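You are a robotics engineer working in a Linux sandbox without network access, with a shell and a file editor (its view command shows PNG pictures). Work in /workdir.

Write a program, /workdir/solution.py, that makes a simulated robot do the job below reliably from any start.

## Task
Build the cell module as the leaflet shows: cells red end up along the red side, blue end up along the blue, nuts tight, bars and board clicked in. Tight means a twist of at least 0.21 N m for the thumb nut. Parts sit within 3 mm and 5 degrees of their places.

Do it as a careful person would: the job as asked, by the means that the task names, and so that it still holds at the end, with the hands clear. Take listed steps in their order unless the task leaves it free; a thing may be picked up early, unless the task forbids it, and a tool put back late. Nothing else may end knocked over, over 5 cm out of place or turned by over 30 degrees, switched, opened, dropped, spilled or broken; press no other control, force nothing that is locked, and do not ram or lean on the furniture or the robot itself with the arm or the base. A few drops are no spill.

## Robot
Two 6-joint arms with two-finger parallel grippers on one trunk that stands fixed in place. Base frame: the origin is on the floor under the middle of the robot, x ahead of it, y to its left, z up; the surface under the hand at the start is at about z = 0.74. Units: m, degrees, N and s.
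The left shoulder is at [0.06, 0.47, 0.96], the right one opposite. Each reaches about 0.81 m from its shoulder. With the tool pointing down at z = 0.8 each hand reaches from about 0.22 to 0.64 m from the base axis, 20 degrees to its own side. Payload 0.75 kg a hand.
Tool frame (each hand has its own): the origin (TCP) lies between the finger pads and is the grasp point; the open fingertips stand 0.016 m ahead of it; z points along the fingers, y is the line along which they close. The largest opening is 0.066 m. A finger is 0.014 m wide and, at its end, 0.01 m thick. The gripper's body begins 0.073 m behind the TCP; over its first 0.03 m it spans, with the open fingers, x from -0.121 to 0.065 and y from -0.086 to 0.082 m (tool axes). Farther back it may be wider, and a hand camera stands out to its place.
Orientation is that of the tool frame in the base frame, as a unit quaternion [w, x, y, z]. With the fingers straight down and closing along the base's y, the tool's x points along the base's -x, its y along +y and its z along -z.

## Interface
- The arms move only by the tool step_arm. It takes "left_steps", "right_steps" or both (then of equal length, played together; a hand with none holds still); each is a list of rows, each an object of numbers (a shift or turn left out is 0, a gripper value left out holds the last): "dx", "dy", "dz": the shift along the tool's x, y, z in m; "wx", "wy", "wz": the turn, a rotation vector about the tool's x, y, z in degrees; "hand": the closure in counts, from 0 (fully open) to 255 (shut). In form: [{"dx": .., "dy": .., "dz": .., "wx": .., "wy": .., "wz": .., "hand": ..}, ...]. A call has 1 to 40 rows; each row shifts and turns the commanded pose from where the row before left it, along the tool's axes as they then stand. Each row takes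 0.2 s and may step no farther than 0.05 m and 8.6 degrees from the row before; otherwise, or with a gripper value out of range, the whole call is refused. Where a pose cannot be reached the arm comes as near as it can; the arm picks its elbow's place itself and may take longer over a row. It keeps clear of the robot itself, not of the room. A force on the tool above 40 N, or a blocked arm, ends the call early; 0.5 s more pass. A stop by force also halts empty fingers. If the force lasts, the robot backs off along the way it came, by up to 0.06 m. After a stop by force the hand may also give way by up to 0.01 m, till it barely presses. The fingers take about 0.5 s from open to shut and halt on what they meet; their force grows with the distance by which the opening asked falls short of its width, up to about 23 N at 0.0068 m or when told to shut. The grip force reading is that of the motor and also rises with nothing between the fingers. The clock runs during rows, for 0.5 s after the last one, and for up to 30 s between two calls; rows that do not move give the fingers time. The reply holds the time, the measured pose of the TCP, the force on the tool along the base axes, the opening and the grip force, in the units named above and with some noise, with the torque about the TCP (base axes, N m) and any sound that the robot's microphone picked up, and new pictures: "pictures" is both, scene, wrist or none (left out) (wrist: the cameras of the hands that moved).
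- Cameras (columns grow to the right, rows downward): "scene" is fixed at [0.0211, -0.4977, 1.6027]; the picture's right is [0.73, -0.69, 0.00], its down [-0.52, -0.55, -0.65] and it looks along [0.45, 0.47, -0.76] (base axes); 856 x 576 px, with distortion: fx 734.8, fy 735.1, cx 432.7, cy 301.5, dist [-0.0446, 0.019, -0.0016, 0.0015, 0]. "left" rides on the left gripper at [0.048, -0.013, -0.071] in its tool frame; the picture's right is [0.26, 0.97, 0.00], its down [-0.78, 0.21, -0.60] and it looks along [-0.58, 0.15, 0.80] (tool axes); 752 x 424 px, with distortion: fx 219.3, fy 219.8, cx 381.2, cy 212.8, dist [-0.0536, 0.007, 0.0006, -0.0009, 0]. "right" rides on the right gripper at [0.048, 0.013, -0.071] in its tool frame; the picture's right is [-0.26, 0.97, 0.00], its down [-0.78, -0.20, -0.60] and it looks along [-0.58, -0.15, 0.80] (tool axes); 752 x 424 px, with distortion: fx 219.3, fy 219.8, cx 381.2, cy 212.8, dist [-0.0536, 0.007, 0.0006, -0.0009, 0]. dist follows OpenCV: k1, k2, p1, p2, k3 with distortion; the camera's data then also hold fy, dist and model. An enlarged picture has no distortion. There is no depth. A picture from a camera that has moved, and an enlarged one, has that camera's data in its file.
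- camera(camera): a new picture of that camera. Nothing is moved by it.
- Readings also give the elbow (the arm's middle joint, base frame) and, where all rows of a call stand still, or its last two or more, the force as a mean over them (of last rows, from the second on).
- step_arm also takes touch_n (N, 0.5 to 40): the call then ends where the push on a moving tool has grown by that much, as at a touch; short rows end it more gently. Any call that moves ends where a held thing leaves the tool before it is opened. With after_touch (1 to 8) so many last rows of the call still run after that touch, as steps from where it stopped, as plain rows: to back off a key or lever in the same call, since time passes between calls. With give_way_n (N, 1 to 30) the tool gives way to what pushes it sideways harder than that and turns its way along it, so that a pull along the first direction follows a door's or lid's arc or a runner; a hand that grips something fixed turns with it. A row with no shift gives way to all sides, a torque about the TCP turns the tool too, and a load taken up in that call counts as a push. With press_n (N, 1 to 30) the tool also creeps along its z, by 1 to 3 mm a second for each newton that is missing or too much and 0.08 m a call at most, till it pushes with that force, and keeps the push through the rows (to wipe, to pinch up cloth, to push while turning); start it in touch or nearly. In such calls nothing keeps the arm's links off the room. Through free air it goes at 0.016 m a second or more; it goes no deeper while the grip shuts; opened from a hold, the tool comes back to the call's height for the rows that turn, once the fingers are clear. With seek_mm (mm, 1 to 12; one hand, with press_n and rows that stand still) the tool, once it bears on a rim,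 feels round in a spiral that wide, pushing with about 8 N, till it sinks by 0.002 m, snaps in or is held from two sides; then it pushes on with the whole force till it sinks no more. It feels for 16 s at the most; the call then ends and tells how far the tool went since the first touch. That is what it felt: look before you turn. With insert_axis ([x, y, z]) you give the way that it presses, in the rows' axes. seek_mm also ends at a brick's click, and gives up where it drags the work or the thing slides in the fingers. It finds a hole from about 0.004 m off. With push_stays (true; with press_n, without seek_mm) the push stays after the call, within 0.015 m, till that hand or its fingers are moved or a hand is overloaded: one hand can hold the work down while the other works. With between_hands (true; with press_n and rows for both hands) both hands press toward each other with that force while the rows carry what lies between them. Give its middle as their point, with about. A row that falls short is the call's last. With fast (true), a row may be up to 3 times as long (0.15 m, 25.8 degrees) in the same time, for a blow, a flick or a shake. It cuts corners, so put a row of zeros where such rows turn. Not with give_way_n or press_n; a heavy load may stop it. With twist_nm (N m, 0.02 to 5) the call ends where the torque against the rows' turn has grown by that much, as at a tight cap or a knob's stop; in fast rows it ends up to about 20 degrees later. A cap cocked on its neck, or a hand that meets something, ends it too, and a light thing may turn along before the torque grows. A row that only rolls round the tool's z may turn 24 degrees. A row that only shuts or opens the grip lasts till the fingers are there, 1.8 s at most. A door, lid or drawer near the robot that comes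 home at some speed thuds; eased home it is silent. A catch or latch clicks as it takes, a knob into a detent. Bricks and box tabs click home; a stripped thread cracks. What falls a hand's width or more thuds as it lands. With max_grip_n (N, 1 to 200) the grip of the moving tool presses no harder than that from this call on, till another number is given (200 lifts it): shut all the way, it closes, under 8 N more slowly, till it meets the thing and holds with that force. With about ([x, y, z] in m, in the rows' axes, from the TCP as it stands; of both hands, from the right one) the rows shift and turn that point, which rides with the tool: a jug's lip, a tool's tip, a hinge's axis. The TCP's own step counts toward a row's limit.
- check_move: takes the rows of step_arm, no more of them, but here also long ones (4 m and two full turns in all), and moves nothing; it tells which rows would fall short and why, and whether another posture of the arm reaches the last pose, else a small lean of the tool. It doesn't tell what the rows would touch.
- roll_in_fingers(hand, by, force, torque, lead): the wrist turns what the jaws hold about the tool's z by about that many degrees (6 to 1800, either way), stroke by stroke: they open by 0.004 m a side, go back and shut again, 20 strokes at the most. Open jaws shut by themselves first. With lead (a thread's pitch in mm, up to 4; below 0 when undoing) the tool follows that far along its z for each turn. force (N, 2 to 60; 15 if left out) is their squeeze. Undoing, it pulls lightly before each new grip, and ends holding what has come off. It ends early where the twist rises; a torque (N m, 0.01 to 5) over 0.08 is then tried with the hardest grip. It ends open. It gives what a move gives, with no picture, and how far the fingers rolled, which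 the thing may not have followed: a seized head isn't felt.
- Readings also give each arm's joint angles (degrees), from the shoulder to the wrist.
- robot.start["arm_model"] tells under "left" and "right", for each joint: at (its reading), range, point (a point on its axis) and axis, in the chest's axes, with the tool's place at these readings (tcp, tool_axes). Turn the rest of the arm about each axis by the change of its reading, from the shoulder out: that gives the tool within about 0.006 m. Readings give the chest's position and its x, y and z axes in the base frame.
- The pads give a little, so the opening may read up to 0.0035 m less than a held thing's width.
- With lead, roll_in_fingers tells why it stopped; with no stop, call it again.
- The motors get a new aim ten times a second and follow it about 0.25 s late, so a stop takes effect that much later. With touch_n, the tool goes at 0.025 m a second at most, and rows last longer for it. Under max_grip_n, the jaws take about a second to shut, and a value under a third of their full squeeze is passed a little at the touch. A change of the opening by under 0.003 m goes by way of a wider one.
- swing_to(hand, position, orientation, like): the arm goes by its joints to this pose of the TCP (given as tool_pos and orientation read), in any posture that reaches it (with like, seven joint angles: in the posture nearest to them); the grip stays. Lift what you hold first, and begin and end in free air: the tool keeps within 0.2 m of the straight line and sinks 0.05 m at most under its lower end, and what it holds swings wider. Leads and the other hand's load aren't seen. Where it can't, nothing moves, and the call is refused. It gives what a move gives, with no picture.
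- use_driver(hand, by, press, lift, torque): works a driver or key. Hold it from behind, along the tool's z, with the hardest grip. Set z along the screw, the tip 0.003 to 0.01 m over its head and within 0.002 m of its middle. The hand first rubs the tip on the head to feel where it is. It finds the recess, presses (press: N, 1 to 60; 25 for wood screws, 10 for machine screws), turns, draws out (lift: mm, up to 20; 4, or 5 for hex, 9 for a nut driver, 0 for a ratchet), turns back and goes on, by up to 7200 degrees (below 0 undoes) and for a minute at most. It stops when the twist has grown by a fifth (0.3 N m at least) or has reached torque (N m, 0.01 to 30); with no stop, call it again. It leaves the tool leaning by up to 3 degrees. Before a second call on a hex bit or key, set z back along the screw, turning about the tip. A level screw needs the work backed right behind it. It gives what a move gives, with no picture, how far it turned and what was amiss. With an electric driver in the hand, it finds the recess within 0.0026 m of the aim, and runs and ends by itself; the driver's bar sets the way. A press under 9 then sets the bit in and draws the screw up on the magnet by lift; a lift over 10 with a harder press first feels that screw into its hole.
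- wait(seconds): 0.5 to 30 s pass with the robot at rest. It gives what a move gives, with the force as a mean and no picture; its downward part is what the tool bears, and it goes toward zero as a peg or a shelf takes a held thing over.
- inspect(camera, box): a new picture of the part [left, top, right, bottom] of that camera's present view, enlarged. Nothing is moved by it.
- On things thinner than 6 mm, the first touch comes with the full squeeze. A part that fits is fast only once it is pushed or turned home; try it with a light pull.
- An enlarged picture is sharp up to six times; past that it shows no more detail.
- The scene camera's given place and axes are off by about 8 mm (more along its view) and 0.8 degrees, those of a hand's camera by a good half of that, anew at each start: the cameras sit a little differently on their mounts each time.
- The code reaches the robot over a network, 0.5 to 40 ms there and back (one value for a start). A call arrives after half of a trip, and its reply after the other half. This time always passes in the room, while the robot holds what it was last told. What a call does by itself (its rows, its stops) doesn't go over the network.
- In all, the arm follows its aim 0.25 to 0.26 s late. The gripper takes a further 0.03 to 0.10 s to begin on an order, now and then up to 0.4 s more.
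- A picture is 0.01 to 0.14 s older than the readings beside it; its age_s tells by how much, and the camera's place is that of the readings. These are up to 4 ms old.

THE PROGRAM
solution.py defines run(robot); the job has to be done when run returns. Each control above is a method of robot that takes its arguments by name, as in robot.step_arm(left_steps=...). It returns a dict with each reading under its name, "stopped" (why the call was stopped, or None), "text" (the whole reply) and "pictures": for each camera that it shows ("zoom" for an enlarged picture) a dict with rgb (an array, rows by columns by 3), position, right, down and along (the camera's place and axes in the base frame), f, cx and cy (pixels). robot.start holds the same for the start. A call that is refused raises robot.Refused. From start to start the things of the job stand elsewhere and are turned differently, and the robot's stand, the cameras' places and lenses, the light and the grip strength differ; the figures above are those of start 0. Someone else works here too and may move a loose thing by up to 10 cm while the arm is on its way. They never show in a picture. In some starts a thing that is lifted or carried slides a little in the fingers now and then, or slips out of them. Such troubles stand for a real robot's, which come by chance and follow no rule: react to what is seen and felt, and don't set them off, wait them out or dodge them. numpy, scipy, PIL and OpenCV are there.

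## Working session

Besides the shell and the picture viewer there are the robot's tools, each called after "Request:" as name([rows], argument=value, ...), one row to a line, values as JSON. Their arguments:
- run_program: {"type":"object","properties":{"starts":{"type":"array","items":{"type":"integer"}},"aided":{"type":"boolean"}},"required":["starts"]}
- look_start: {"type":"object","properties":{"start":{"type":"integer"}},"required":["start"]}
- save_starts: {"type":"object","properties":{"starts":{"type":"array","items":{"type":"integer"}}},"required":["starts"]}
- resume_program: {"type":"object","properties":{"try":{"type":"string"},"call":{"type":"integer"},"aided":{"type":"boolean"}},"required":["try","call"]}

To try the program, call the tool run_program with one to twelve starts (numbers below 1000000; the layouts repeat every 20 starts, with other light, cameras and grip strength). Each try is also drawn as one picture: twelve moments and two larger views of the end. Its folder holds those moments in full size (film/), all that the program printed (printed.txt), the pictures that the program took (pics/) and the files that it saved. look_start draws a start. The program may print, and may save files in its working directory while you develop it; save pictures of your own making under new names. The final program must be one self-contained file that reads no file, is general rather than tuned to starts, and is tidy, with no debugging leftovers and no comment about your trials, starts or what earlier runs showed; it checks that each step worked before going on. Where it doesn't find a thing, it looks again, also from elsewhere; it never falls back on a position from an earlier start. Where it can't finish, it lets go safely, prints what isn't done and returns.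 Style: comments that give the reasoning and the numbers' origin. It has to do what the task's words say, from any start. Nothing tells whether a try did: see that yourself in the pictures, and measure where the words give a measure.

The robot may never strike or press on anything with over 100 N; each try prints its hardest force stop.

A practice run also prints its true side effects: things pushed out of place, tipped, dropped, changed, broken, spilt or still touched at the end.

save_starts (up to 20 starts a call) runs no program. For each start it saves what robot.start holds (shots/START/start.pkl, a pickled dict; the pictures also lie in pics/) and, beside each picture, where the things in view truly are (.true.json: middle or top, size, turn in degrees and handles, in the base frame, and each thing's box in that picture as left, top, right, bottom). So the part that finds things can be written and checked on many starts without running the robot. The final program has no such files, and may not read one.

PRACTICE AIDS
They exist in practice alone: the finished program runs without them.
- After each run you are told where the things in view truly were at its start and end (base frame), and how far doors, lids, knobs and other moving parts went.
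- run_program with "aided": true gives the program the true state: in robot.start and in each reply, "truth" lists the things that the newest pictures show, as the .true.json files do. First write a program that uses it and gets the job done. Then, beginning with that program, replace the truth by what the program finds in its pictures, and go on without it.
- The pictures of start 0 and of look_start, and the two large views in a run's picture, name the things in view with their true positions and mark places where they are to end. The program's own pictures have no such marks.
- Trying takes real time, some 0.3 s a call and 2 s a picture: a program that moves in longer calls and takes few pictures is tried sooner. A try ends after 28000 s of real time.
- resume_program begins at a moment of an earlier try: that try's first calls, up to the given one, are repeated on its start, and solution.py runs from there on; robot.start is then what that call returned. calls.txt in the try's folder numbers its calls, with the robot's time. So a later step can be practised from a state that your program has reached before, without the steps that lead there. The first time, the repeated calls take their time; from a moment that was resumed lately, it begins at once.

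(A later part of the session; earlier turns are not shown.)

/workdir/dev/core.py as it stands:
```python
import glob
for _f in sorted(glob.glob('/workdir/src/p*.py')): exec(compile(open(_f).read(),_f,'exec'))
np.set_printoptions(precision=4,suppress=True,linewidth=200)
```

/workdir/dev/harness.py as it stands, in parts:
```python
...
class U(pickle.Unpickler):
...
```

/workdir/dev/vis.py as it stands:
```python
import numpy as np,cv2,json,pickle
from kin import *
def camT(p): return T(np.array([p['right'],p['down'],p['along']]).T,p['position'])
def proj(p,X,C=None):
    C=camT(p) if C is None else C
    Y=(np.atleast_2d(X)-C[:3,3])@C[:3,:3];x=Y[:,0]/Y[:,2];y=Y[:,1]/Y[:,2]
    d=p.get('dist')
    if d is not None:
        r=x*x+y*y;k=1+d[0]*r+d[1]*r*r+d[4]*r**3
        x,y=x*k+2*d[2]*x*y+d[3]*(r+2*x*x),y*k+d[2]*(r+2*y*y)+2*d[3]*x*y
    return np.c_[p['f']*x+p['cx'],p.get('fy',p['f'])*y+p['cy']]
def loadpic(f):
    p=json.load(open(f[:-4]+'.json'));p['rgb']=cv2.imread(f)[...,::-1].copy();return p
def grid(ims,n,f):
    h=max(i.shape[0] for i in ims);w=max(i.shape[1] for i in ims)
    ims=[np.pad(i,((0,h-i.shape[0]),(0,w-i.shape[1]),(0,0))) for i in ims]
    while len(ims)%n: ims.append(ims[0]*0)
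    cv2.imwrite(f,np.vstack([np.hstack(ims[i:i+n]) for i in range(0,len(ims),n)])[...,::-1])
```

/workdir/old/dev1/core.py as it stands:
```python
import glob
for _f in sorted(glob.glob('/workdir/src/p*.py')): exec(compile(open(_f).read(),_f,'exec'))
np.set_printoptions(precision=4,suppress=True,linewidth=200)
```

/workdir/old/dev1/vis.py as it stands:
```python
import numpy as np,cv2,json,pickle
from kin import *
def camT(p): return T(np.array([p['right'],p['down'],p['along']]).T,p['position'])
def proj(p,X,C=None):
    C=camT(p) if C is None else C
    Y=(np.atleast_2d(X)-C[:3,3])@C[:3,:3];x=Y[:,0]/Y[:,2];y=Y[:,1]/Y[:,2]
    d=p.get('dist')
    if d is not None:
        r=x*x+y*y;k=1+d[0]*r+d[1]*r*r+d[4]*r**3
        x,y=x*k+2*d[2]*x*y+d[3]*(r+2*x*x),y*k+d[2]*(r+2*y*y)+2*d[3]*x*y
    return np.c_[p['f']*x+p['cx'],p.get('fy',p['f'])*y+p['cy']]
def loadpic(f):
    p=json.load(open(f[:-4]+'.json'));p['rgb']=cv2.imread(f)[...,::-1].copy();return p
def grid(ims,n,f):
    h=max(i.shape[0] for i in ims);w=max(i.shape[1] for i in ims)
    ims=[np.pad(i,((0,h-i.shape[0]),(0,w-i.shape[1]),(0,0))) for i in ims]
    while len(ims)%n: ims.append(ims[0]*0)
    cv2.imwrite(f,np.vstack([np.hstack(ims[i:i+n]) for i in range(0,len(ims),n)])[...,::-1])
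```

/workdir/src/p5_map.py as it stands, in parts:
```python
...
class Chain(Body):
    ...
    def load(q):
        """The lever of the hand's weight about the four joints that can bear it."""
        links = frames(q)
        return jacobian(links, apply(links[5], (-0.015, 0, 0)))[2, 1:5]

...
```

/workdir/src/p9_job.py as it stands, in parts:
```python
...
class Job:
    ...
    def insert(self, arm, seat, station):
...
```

Request:
run_program(starts=[0,1,3,6])

```text
start 0: the program ran to its end; ended at 540 s after 432 calls; force stops 0; side effects: cm strip is still touched; picture: runs/010_start0/film.png
truly, at the start (base frame, m): black cell holder middle [0.356, -0.038, 0.788], turned 84.0 degrees; round cell middle [0.339, 0.288, 0.775], turned 59.0 degrees; round cell middle [0.457, 0.302, 0.78], turned -76.0 degrees; round cell middle [0.469, 0.253, 0.78], turned -76.0 degrees; round cell middle [0.324, 0.088, 0.775], turned -92.0 degrees; round cell middle [0.498, 0.364, 0.78], turned -76.0 degrees; round cell middle [0.51, 0.315, 0.78], turned -76.0 degrees; round cell middle [0.522, 0.267, 0.78], turned -76.0 degrees; round cell middle [0.513, -0.029, 0.775], turned 141.0 degrees; cooling strip middle [0.527, 0.107, 0.762], turned 43.0 degrees; white top holder middle [0.372, -0.243, 0.756], turned -62.0 degrees; thumb nut middle [0.463, -0.114, 0.749], turned 174.0 degrees; red collector bar middle [0.49, -0.405, 0.755], turned 101.0 degrees; thumb nut middle [0.536, -0.279, 0.749], turned -122.0 degrees; blue collector bar middle [0.593, -0.28, 0.755], turned -79.0 degrees; green monitor board middle [0.502, -0.183, 0.764], turned -88.0 degrees
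truly, at the end (base frame, m): black cell holder middle [0.354, -0.034, 0.788], turned 84.0 degrees; round cell middle [0.339, 0.288, 0.775], turned 59.0 degrees; round cell middle [0.457, 0.302, 0.78], turned -76.0 degrees; round cell middle [0.469, 0.253, 0.78], turned -76.0 degrees; round cell middle [0.324, 0.088, 0.775], turned -92.0 degrees; round cell middle [0.498, 0.364, 0.78], turned -76.0 degrees; round cell middle [0.51, 0.315, 0.78], turned -76.0 degrees; round cell middle [0.522, 0.267, 0.78], turned -76.0 degrees; round cell middle [0.513, -0.029, 0.775], turned 141.0 degrees; cooling strip middle [0.357, -0.02, 0.934], turned -97.0 degrees; white top holder middle [0.372, -0.243, 0.756], turned -62.0 degrees; thumb nut middle [0.463, -0.114, 0.749], turned 174.0 degrees; red collector bar middle [0.49, -0.405, 0.755], turned 101.0 degrees; thumb nut middle [0.536, -0.279, 0.749], turned -122.0 degrees; blue collector bar middle [0.593, -0.28, 0.755], turned -79.0 degrees; green monitor board middle [0.502, -0.183, 0.764], turned -88.0 degrees

start 1: the program ran to its end; ended at 559 s after 436 calls; force stops 0; side effects: cm strip is still touched; picture: runs/010_start1/film.png
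truly, at the start (base frame, m): black cell holder middle [0.326, 0.051, 0.788], turned -87.0 degrees; round cell middle [0.339, 0.448, 0.775], turned -99.0 degrees; round cell middle [0.352, 0.325, 0.78], turned -90.0 degrees; round cell middle [0.352, 0.275, 0.78], turned -90.0 degrees; round cell middle [0.274, 0.189, 0.775], turned 176.0 degrees; round cell middle [0.538, 0.272, 0.775], turned 90.0 degrees; round cell middle [0.407, 0.325, 0.78], turned -90.0 degrees; round cell middle [0.407, 0.275, 0.78], turned -90.0 degrees; round cell middle [0.41, 0.059, 0.775], turned -147.0 degrees; cooling strip middle [0.561, -0.17, 0.762], turned 160.0 degrees; white top holder middle [0.335, -0.263, 0.756], turned -121.0 degrees; thumb nut middle [0.438, 0.129, 0.749], turned -89.0 degrees; red collector bar middle [0.442, -0.198, 0.755], turned -95.0 degrees; thumb nut middle [0.413, -0.035, 0.749], turned -135.0 degrees; blue collector bar middle [0.53, -0.265, 0.755], turned 83.0 degrees; green monitor board middle [0.495, -0.031, 0.764], turned -96.0 degrees
truly, at the end (base frame, m): black cell holder middle [0.326, 0.051, 0.788], turned -87.0 degrees; round cell middle [0.339, 0.448, 0.775], turned -99.0 degrees; round cell middle [0.352, 0.325, 0.78], turned -90.0 degrees; round cell middle [0.352, 0.275, 0.78], turned -90.0 degrees; round cell middle [0.274, 0.189, 0.775], turned 176.0 degrees; round cell middle [0.538, 0.272, 0.775], turned 90.0 degrees; round cell middle [0.407, 0.325, 0.78], turned -90.0 degrees; round cell middle [0.407, 0.275, 0.78], turned -90.0 degrees; round cell middle [0.41, 0.059, 0.775], turned -147.0 degrees; cooling strip middle [0.328, 0.036, 0.937], turned -88.0 degrees; white top holder middle [0.335, -0.263, 0.756], turned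 -121.0 degrees; thumb nut middle [0.438, 0.129, 0.749], turned -89.0 degrees; red collector bar middle [0.442, -0.198, 0.755], turned -95.0 degrees; thumb nut middle [0.413, -0.035, 0.749], turned -135.0 degrees; blue collector bar middle [0.53, -0.265, 0.755], turned 83.0 degrees; green monitor board middle [0.495, -0.031, 0.764], turned -96.0 degrees

start 3: the program ran to its end; ended at 406 s after 218 calls; force stops 0; side effects: none; picture: runs/010_start3/film.png
truly, at the start (base frame, m): black cell holder middle [0.382, -0.172, 0.788], turned -141.0 degrees; round cell middle [0.349, 0.307, 0.775], turned 35.0 degrees; round cell middle [0.375, 0.142, 0.78], turned -109.0 degrees; round cell middle [0.358, 0.094, 0.78], turned -109.0 degrees; round cell middle [0.342, 0.047, 0.78], turned -109.0 degrees; round cell middle [0.424, 0.302, 0.775], turned 104.0 degrees; round cell middle [0.427, 0.123, 0.78], turned -109.0 degrees; round cell middle [0.41, 0.076, 0.78], turned -109.0 degrees; round cell middle [0.596, -0.093, 0.775], turned -16.0 degrees; cooling strip middle [0.55, 0.079, 0.762], turned 3.0 degrees; white top holder middle [0.412, -0.462, 0.756], turned -72.0 degrees; thumb nut middle [0.538, -0.149, 0.749], turned -2.0 degrees; red collector bar middle [0.597, -0.423, 0.755], turned 72.0 degrees; thumb nut middle [0.648, -0.324, 0.749], turned -153.0 degrees; blue collector bar middle [0.441, -0.298, 0.755], turned -177.0 degrees; green monitor board middle [0.612, -0.174, 0.764], turned -53.0 degrees
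truly, at the end (base frame, m): black cell holder middle [0.382, -0.172, 0.788], turned -141.0 degrees; round cell middle [0.349, 0.307, 0.775], turned 35.0 degrees; round cell middle [0.427, -0.166, 0.781], turned 163.0 degrees; round cell middle [0.377, -0.145, 0.781], turned -132.0 degrees; round cell middle [0.397, -0.129, 0.781], turned -146.0 degrees; round cell middle [0.407, -0.182, 0.781], turned -104.0 degrees; round cell middle [0.427, 0.123, 0.78], turned -109.0 degrees; round cell middle [0.41, 0.076, 0.78], turned -109.0 degrees; round cell middle [0.596, -0.093, 0.775], turned -16.0 degrees; cooling strip middle [0.479, -0.024, 0.752], turned -101.0 degrees; white top holder middle [0.412, -0.462, 0.756], turned -72.0 degrees; thumb nut middle [0.538, -0.149, 0.749], turned -2.0 degrees; red collector bar middle [0.597, -0.423, 0.755], turned 72.0 degrees; thumb nut middle [0.648, -0.324, 0.749], turned -153.0 degrees; blue collector bar middle [0.441, -0.298, 0.755], turned -177.0 degrees; green monitor board middle [0.612, -0.174, 0.764], turned -53.0 degrees

start 6: the program ran to its end; ended at 477 s after 258 calls; force stops 0; side effects: none; picture: runs/010_start6/film.png
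truly, at the start (base frame, m): black cell holder middle [0.441, -0.133, 0.788], turned -92.0 degrees; round cell middle [0.287, 0.273, 0.775], turned -179.0 degrees; round cell middle [0.402, 0.175, 0.78], turned -90.0 degrees; round cell middle [0.402, 0.125, 0.78], turned -90.0 degrees; round cell middle [0.402, 0.075, 0.78], turned -90.0 degrees; round cell middle [0.457, 0.225, 0.78], turned -90.0 degrees; round cell middle [0.457, 0.175, 0.78], turned -90.0 degrees; round cell middle [0.457, 0.125, 0.78], turned -90.0 degrees; round cell middle [0.584, -0.029, 0.775], turned 61.0 degrees; cooling strip middle [0.602, -0.37, 0.762], turned -60.0 degrees; white top holder middle [0.327, -0.322, 0.756], turned -98.0 degrees; thumb nut middle [0.595, -0.263, 0.749], turned -173.0 degrees; red collector bar middle [0.417, -0.368, 0.755], turned -102.0 degrees; thumb nut middle [0.537, -0.122, 0.749], turned 77.0 degrees; blue collector bar middle [0.496, -0.409, 0.755], turned -56.0 degrees; green monitor board middle [0.642, -0.175, 0.764], turned -76.0 degrees
truly, at the end (base frame, m): black cell holder middle [0.442, -0.133, 0.788], turned -92.0 degrees; round cell middle [0.287, 0.273, 0.775], turned -179.0 degrees; round cell middle [0.418, -0.119, 0.781], turned -90.0 degrees; round cell middle [0.402, 0.125, 0.78], turned -90.0 degrees; round cell middle [0.419, -0.092, 0.781], turned -150.0 degrees; round cell middle [0.457, 0.225, 0.78], turned -90.0 degrees; round cell middle [0.466, -0.121, 0.781], turned 134.0 degrees; round cell middle [0.467, -0.095, 0.781], turned 133.0 degrees; round cell middle [0.584, -0.029, 0.775], turned 61.0 degrees; cooling strip middle [0.442, -0.133, 0.768], turned 88.0 degrees; white top holder middle [0.327, -0.322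, 0.756], turned -98.0 degrees; thumb nut middle [0.595, -0.263, 0.749], turned -173.0 degrees; red collector bar middle [0.417, -0.368, 0.755], turned -102.0 degrees; thumb nut middle [0.537, -0.122, 0.749], turned 77.0 degrees; blue collector bar middle [0.496, -0.409, 0.755], turned -56.0 degrees; green monitor board middle [0.642, -0.175, 0.764], turned -76.0 degrees
```

```bash
cd /workdir; grep -v CHECKP runs/010_start6/log.txt | sed -n '8,200p' | cut -c1-170; grep -v CHECKP runs/010_start0/log.txt | sed -n '8,36p' | cut -c1-170;  grep -v CHECKP runs/010_start1/log.txt | sed -n '8,30p' | cut -c1-170; cat v/mock.txt | cut -c1-260
```

```text
lack {}
24 t=81 fetch strip right 0 ideal 0.3843 cost 0.5556 (598.9 -376.2 762.1)
33 t=106 took strip (0.2 2.1 -1.8) 0.0246
34 t=108 deliver right 0 0.3841 inf
   look#38 4 strip=0.94/0.73/0.8 
   look#40 4 strip=0.98/0.92/0.8 
41 t=122 above [-0.5 0.3 19.7|-0.0 -0.2 0.2]
45 t=126 sunk [0.4 0.9 14.2|0.2 -0.2 0.3]
   look#47 3 strip=0.94/0.89/0.8 
47 t=127 seen [2.1 0.7 14.3|-0.4 -0.2 0.5]
   look#50 4 strip=0.93/0.92/0.8 
51 t=133 above [0.7 -0.0 20.1|0.1 -0.1 0.2]
55 t=137 sunk [2.5 1.7 14.3|0.5 -0.3 -0.1]
   look#57 3 strip=0.92/0.93/0.8 
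57 t=137 seen [3.3 0.1 15.1|-0.6 0.3 -0.0]
   look#60 4 strip=0.95/0.89/0.8 
61 t=144 above [-0.8 0.2 18.5|-0.1 0.0 -0.2]
70 t=151 sunk [-1.0 1.1 0.1|0.0 0.1 -0.1]
   look#72 2 strip=0.97/0.90/0.8 
72 t=152 seen [-0.1 -0.2 0.4|-0.7 0.1 -0.1]
76 t=156 left [0.0 -0.3 0.1|-0.5 -0.3 0.2]
76 t=156 fetch cell right 24 ideal 0.9243 cost 3.461 (403.8 72.8 779.7)
85 t=173 took cell (-0.1 0.9 -0.7) 0.0198
86 t=175 deliver right 24 3.46 inf
   look#90 7 cell=0.96/0.86/0.8 
   look#92 5 cell=0.96/0.90/0.8 
93 t=188 above [-1.9 -0.8 16.5|-0.3 0.4 -0.1]
101 t=194 sunk [-0.0 0.7 0.7|0.6 0.4 -0.6]
   look#103 4 strip=0.57/0.81/0.2 cell=0.67/0.82/0.6 
103 t=195 seen [-3.5 1.3 1.2|0.8 2.6 -0.4]
107 t=199 left [-0.6 0.3 -0.2|-0.3 0.6 0.0]
107 t=199 fetch cell left 0 ideal 1.125 cost 4.15 (404.9 172.1 779.8)
117 t=224 took cell (-0.3 -0.1 -0.6) 0.0199
118 t=225 deliver left 0 inf 4.126
   look#122 2 cell=0.84/0.71/0.5 
127 t=240 down -0.0001758
131 t=244 fetch cell right 0 ideal 1.125 cost 1.125 (342.8 -3.1 774.8)
   look#136 8 cell=0.61/0.94/1.0 
141 t=274 took cell (0.3 -0.7 0.4) 0.0203
142 t=275 deliver right 0 1.122 inf
   look#146 7 cell=0.86/0.88/0.8 
   look#148 4 cell=0.86/0.88/0.8 
149 t=287 above [-0.0 0.2 19.7|0.2 -0.1 -0.1]
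158 t=295 sunk [-0.1 0.9 0.7|0.3 -0.1 0.1]
   look#160 3 cell=0.82/0.83/0.6 
160 t=295 seen [0.3 -1.1 1.3|-0.8 0.1 0.3]
164 t=300 left [-0.4 -0.8 0.0|-0.6 0.4 0.0]
164 t=300 fetch cell left 0 ideal 1.134 cost 7.134 (290.7 270.4 774.9)
   look#169 3 cell=0.49/0.96/1.0 +cell=1.00/0.95/0.9 ('GONE', ['cell'])
TROUBLE the cell was no longer where it had been seen
170 t=316 fetch cell left 0 ideal 1.134 cost 7.383 (459.0 120.1 779.8)
   look#175 4 cell=0.88/0.29/0.2 cell=0.65/0.87/0.5 
178 t=332 took cell (0.5 0.9 0.3) 0.0203
   look#182 1 cell=0.71/0.43/0.6 
   look#184 cell=0.63/0.51/0.6
184 t=350 offered 3 [-4.5 71.6 9.8|2.0 -0.2 0.3]
   look#186 cell=0.72/0.59/0.7
186 t=352 offered 3 [-0.1 39.5 -0.7|0.0 -0.2 0.6]
189 t=356 took cell (-0.6 -0.3 0.1) 0.0203
192 t=364 deliver right 0 1.134 inf
   look#195 8 cell=0.85/0.77/0.8 
   look#197 7 cell=0.81/0.69/0.8 
198 t=378 above [0.9 -1.1 16.9|-0.1 0.1 -0.2]
207 t=386 sunk [-0.8 0.8 0.8|0.2 0.1 0.2]
   look#209 4 cell=0.43/0.44/0.7 
209 t=387 seen [0.6 0.5 1.6|0.2 0.3 0.4]
   look#213 7 cell=0.45/0.74/0.7 cell=0.61/0.81/0.9 
213 t=391 left [-0.7 -1.0 0.1|-0.5 0.2 0.0]
213 t=391 fetch cell left 0 ideal 1.153 cost 7.154 (459.7 170.0 779.7)
223 t=419 took cell (-0.1 -0.2 -0.3) 0.0198
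   look#227 1 cell=0.69/0.41/0.6 
   look#229 cell=0.65/0.54/0.6
229 t=436 offered 3 [-3.6 70.6 6.5|0.9 -0.4 0.0]
   look#231 cell=0.74/0.61/0.7
231 t=438 offered 3 [0.9 38.3 -1.0|-0.0 -0.0 0.3]
234 t=442 took cell (-0.1 0.9 -1.1) 0.0201
237 t=450 deliver right 0 1.153 inf
   look#240 10 leaflet=0.69/0.71/0.2 cell=0.83/0.84/0.8 
   look#242 7 cell=0.77/0.80/0.8 
243 t=465 above [1.0 -1.0 18.6|-0.1 -0.1 -0.1]
252 t=472 sunk [-0.6 1.4 0.2|-0.1 -0.0 0.0]
   look#254 5 cell=0.47/0.67/0.2 cell=0.37/0.39/0.7 
254 t=473 seen [0.7 1.0 1.3|-0.3 0.1 0.1]
   look#258 7 cell=0.41/0.40/0.7 cell=0.62/0.72/0.4 cell=0.63/0.86/0.6 cell=0.59/0.87/0.9 
258 t=477 left [0.0 0.0 0.0|-0.0 -0.0 0.0]
24 t=83 fetch strip left -8 ideal 0.3565 cost 3.155 (537.2 118.3 762.2)
32 t=95 took strip (-2.7 -3.5 2.9) 0.0246
33 t=97 deliver left -8 1.949 inf
   look#38 3 strip=0.78/0.82/0.7 
   look#40 3 strip=0.78/0.66/0.7 
41 t=116 above [1.8 -0.7 22.1|-0.7 -0.4 -0.0]
45 t=119 sunk [-0.7 1.5 14.3|0.7 0.0 0.0]
   look#47 2 strip=0.76/0.94/0.7 
47 t=120 seen [1.3 -0.6 18.8|-0.2 0.2 0.7]
   look#50 2 strip=0.80/0.36/0.7 
51 t=126 above [-0.3 -0.6 21.8|-0.4 -0.1 0.4]
56 t=130 sunk [0.6 -0.7 14.5|-0.1 -0.2 0.0]
   look#58 2 strip=0.76/0.42/0.7 
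58 t=131 seen [0.6 1.6 13.8|-0.2 0.1 0.0]
   look#61 3 strip=0.77/0.52/0.7 
62 t=138 above [0.1 -2.0 23.9|-0.5 -0.2 -0.2]
68 t=142 sunk [1.1 -0.1 14.5|0.1 0.0 0.1]
   look#70 2 strip=0.76/0.37/0.7 
70 t=143 seen [2.6 -0.1 14.1|-0.6 0.1 0.1]
   look#73 2 strip=0.79/0.37/0.7 
74 t=150 above [0.5 -0.6 19.9|-0.2 -0.1 -0.0]
79 t=154 sunk [-1.3 0.2 9.6|0.4 0.0 -0.2]
   look#81 2 strip=0.77/0.83/0.7 
81 t=154 seen [0.2 2.2 11.2|4.7 -0.0 -0.0]
   look#84 3 strip=0.78/0.75/0.7 
85 t=161 above [-0.2 0.0 19.2|0.1 -0.2 -0.0]
90 t=165 sunk [-1.3 -0.1 11.4|0.2 -0.3 -0.3]
   look#92 2 strip=0.75/0.74/0.7 
92 t=166 seen [-0.1 2.0 11.1|2.6 -0.4 -0.2]
lack {}
24 t=82 fetch strip right -8 ideal 0.3531 cost 2.854 (566.6 -185.8 761.4)
   look#28 5 leaflet=0.69/0.90/0.9 
33 t=109 took strip (0.8 1.2 -0.6) 0.0246
34 t=110 deliver right -8 1.981 inf
   look#39 5 strip=0.70/0.68/0.6 cell=0.69/0.73/0.4 cell=0.63/0.62/0.2 
   look#41 3 strip=0.72/0.61/0.6 
42 t=131 above [0.8 1.7 20.4|0.5 -0.2 0.0]
47 t=135 sunk [-1.4 0.3 13.8|-0.2 -0.2 0.3]
   look#49 3 strip=0.74/0.59/0.6 
49 t=136 seen [1.3 1.0 15.2|0.3 -0.1 0.2]
   look#52 3 strip=0.67/0.60/0.6 
53 t=142 above [0.5 0.6 22.2|0.1 -0.2 -0.0]
58 t=146 sunk [1.0 1.2 13.9|0.3 -0.2 -0.0]
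   look#60 3 strip=0.70/0.53/0.6 
60 t=147 seen [2.5 0.9 14.3|0.8 0.0 -0.2]
   look#63 3 strip=0.70/0.52/0.6 
64 t=154 above [0.7 0.8 21.9|0.3 -0.1 -0.0]
69 t=158 sunk [-1.3 0.7 13.0|-0.0 0.0 0.3]
   look#71 3 strip=0.71/0.54/0.6 
71 t=158 seen [0.5 0.7 15.0|-0.3 0.3 0.3]
   look#74 3 strip=0.70/0.52/0.6 
75 t=165 above [0.6 0.2 20.5|-0.0 -0.1 -0.1]
2 79s rows 569s low 3.1 let_go:cell |stri l24>l24(inf)|stri r-8>r-8(1)|cell l16>l16(3)|cell l24>l24(5)|cell r0>r0(1)|cell l0>l0(inf)|cell r0>r0(1)|cell l0>l0(inf)|cell r0>r0(1)|cell l0>r0(2)|cell l0>r0(1)|cell l0>r0(1)|cell r52>l0(inf)|cell r0>r0(1)|top r0>r0(
3 75s rows 477s low 3.1 let_go:cell |stri l32>l32(inf)|stri r-16>r-16(3)|cell r8>r8(2)|cell r16>r16(3)|cell r16>r16(3)|cell r24>r24(6)|cell r0>r0(1)|cell l0>r0(1)|cell l0>r0(1)|cell l0>r0(1)|cell l0>r0(1)|top r0>r0(0)|nut r0>r0(1)|nut r8>r8(inf)|nut r0>r0(0)|r
4 104s rows 650s low 1.3 take:board |stri l-16>l-16(3)|cell l0>l0(1)|cell l0>l0(1)|cell l0>l0(1)|cell l0>l0(2)|cell l0>r-16(4)|cell l0>l0(1)|cell l0>r0(inf)|cell l0>l0(1)|cell l0>r0(inf)|cell l0>l0(1)|cell l8>r0(inf)|cell l0>l0(1)|top r16>r16(2)|nut r8>r8(inf)
5 58s rows 473s low 1.4 insert:cell TROUBLE no strip lies where a hand can take itTROUBLE no strip lies where a hand can take itTROUBLE no strip lies where a hand can take itTROUBLE no strip lies where a hand can take itTROUBLE no strip lies where a hand can t
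6 63s rows 537s low 3.1 insert:cell |stri r0>r0(0)|cell r16>r16(2)|cell l0>l0(inf)|cell r0>r0(1)|cell l0>l0(inf)|cell r0>r0(1)|cell l0>l0(inf)|cell r0>r0(1)|cell l0>r0(1)|cell l0>r0(1)|cell l0>r0(1)|cell l46>r0(1)|top r0>r0(0)|nut r0>r0(1)|nut r0>r0(1)|red  r0
7 43s rows 416s low 2.4 let_go:cell |stri r-16>r-16(3)|cell r16>r16(3)|cell l16>l16(5)|cell l16>l16(3)|cell l8>l8(2)|cell l0>r0(1)|cell l0>r0(1)|cell l0>r0(1)|cell l32>r0(1)|top r0>r0(0)|nut r0>r0(1)|nut r0>r0(1)|red  r0>r0(1)|blue r0>r0(1)|boar r0>r0(0)
8 72s rows 528s low 1.5 let_go:cell |stri l-24>l-24(8)|cell l16>l16(4)|cell r16>r16(3)|cell l32>l32(inf)|cell r0>r0(1)|cell l32>l32(inf)|cell r0>r0(1)|cell l0>r0(1)|cell l0>r0(1)|cell l0>r0(1)|cell l32>r0(1)|top r0>r0(0)|nut r0>r0(1)|nut r0>r0(1)|red  r0>r0(1)
9 48s rows 421s low 2.4 let_go:cell |stri l-16>l-16(3)|cell r0>r0(1)|cell l16>l16(3)|cell l8>l8(2)|cell l8>l8(2)|cell l0>r0(1)|cell l0>r0(1)|cell l0>r0(1)|cell l0>r0(1)|top r0>r0(0)|nut r0>r0(0)|nut r0>r0(1)|red  r0>r0(1)|blue r0>r0(1)|boar r16>r16(2)
10 81s rows 546s low 2.8 let_go:cell |stri r-16>r-16(3)|cell r16>r16(2)|cell l0>l0(inf)|cell r0>r0(1)|cell l0>l0(inf)|cell r0>r0(1)|cell l0>l0(inf)|cell r0>r0(1)|cell l0>r0(1)|cell l0>r0(1)|cell l0>r0(1)|cell l32>r0(1)|top r0>r0(0)|nut r0>r0(1)|nut r16>r16(inf
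11 66s rows 499s low 0.3 insert:cell |stri l32>l32(inf)|stri l-16>l-16(4)|cell l8>l8(2)|cell l16>l16(3)|cell l24>l24(5)|cell l0>l0(inf)|cell r8>r8(2)|cell l0>r0(1)|cell l0>r0(1)|cell l0>r0(1)|cell l0>r0(1)|top r0>r0(0)|nut r0>r0(1)|nut r24>r24(inf)|nut r0>r0(1
```

```bash
cd /workdir; python - <<'E'
import sys,cv2,glob;sys.path.insert(0,'dev')
from vis import grid
grid([cv2.imread(f'runs/010_start{s}/o{n:04d}.jpg')[...,::-1] for s,n in ((0,29),(0,47),(6,47),(6,72),(6,186),(6,254))],2,'v/a.png')
E
grep -v CHECKP runs/010_start3/log.txt | sed -n '7,40p' | cut -c1-170
```

```text
   look#22 1 +cell=0.83/0.64/1.0 
lack {}
24 t=76 fetch strip left 40 ideal 0.3324 cost 15.67 (552.2 66.9 761.8)
   look#27 2 leaflet=0.65/0.72/0.6 
32 t=93 took strip (-1.3 -0.4 -2.3) 0.0246
33 t=95 deliver left 40 inf 15.57
   look#37 2 holder=0.51/0.96/0.2 leaflet=0.63/0.75/0.2 strip=0.60/0.64/0.6 
42 t=111 down -0.001712
   look#46 6 leaflet=0.70/0.68/0.2 
46 t=114 fetch strip right -24 ideal 0.3324 cost 7.222 (521.0 -28.3 762.0)
   look#54 2 rack=0.68/0.91/0.3 
57 t=147 took strip (1.1 -0.7 -0.2) 0.0245
58 t=148 deliver right -24 5.742 12.6
  !#59 stopped in row 9 (right hand): the held thing left the tool; the commanded pose is now the measured one
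TROUBLE the right arm was stopped: stopped in row 9 (right hand): the held thing left the tool; the commanded pose is now the measured one
TROUBLE no strip lies where a hand can take it
TROUBLE no strip lies where a hand can take it
TROUBLE no strip lies where a hand can take it
TROUBLE no strip lies where a hand can take it
60 t=153 fetch cell right 8 ideal 0.04823 cost 0.8086 (343.8 39.9 779.7)
68 t=170 took cell (-0.3 -0.6 -1.8) 0.0199
69 t=171 deliver right 8 0.8085 inf
   look#73 4 cell=0.92/0.83/0.6 
   look#75 3 cell=0.87/0.87/0.6 
76 t=185 above [-0.0 1.5 19.1|0.1 -0.1 -0.1]
85 t=193 sunk [-0.4 -0.4 0.9|-0.1 0.3 0.0]
   look#87 2 cell=0.62/0.58/0.5 
87 t=194 seen [-0.0 0.1 1.8|-0.1 0.3 -0.2]
91 t=198 left [-0.6 -0.3 -0.1|-0.4 0.6 -0.0]
91 t=198 fetch cell right 16 ideal 0.3207 cost 2.487 (361.5 86.8 779.7)
100 t=216 took cell (1.6 1.0 1.4) 0.0201
101 t=217 deliver right 16 1.815 inf
   look#105 3 cell=0.93/0.90/0.6 
   look#107 3 cell=0.91/0.87/0.6 
```

View /workdir/v/a.png

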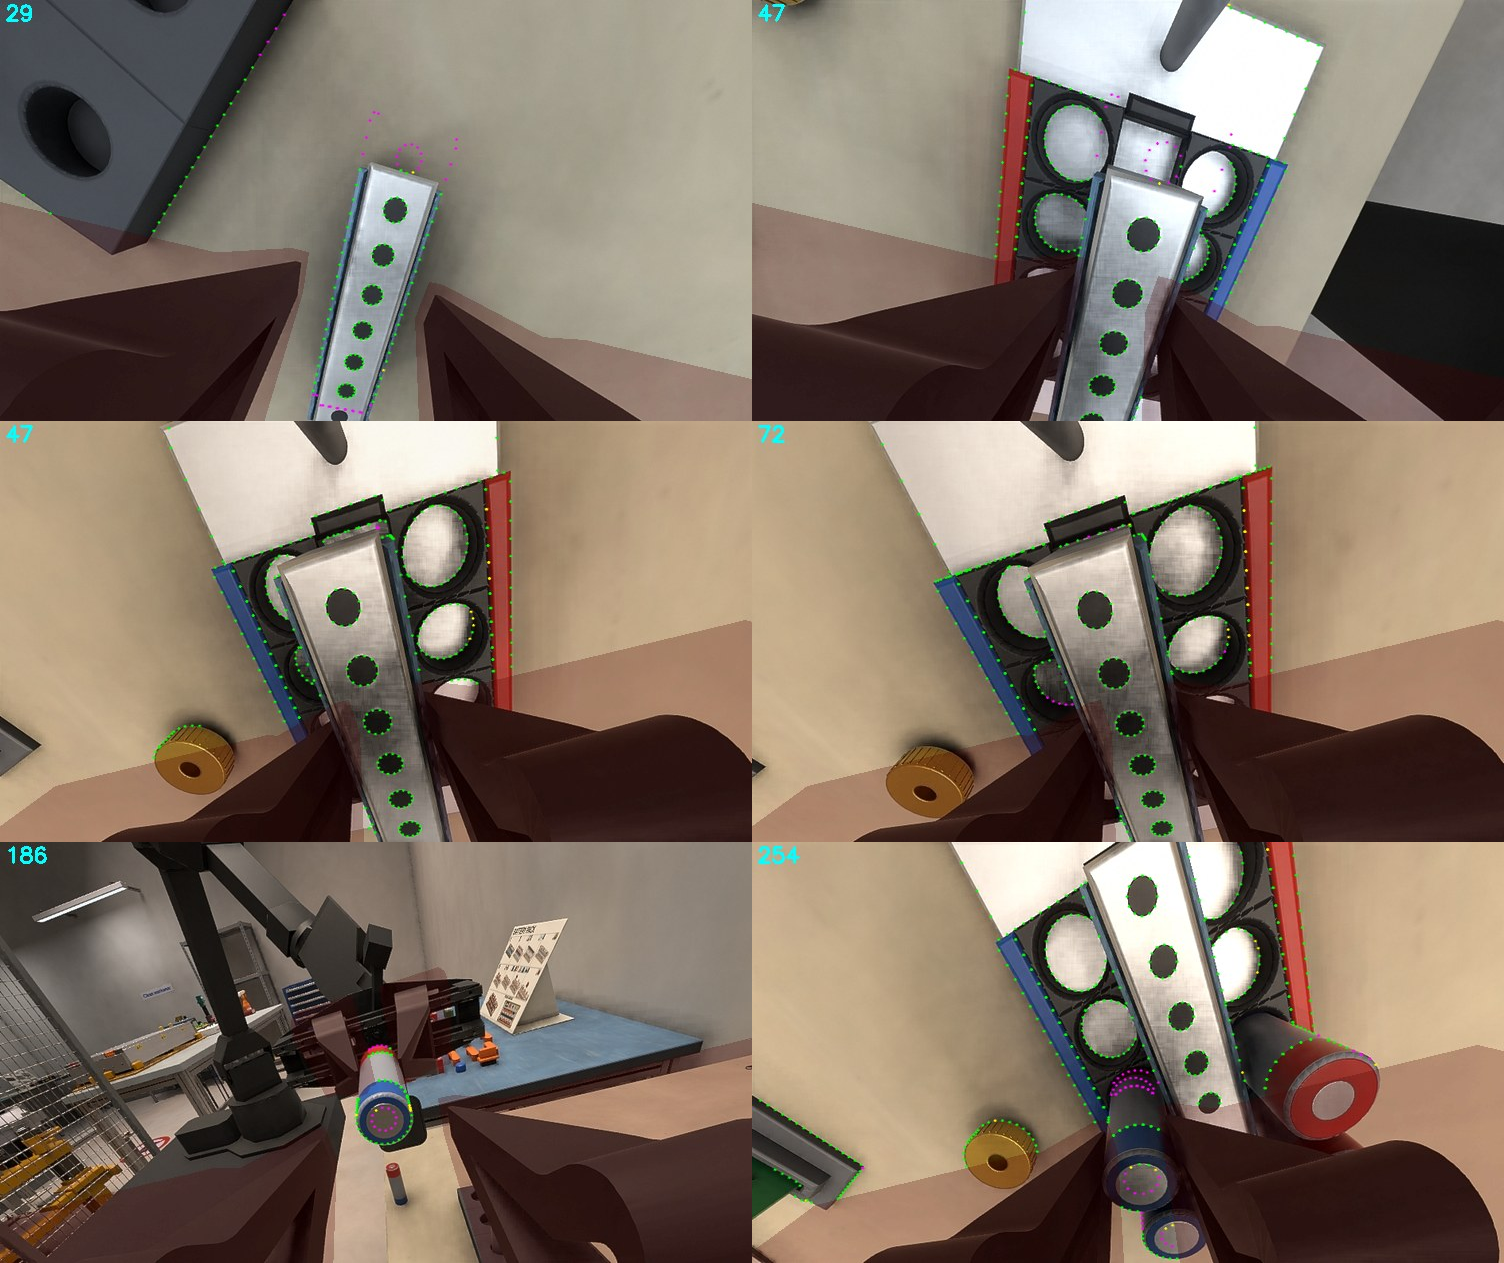

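```bash
cd /workdir; cat > dev/snap.py <<'E'
from harness import *
import harness
class Dummy: n=0;clock=0
SPY[0]=Dummy();harness.LOG=sys.stdout
def snap(run,start,n):
    job,side,pic=U(open(f'/workdir/runs/{run}_start{start}/s{n:04d}.pkl','rb')).load();SPY[0].n=n
    return job,[a for a in job.arms if a.side==side][0],pic
E
python - <<'E'
import sys;sys.path.insert(0,'dev')
from snap import *
from vis import grid
a=snap('010',6,186)[2]['rgb'];b=snap('010',6,254)[2]['rgb'];c=snap('010',6,47)[2]['rgb'];d=snap('010',0,47)[2]['rgb']
z=lambda i,x,y,w,h,f:cv2.resize(np.ascontiguousarray(i[y:y+h,x:x+w]),None,fx=f,fy=f,interpolation=cv2.INTER_CUBIC)
g=lambda i:(255*(i/255)**.5).astype(np.uint8)
grid([z(a,310,180,150,140,4),z(b,330,160,300,260,2.2),g(z(c,270,50,260,200,2.6)),g(z(d,290,70,240,180,2.8))],2,'v/a.png')
E
```

```text
(no output)
```

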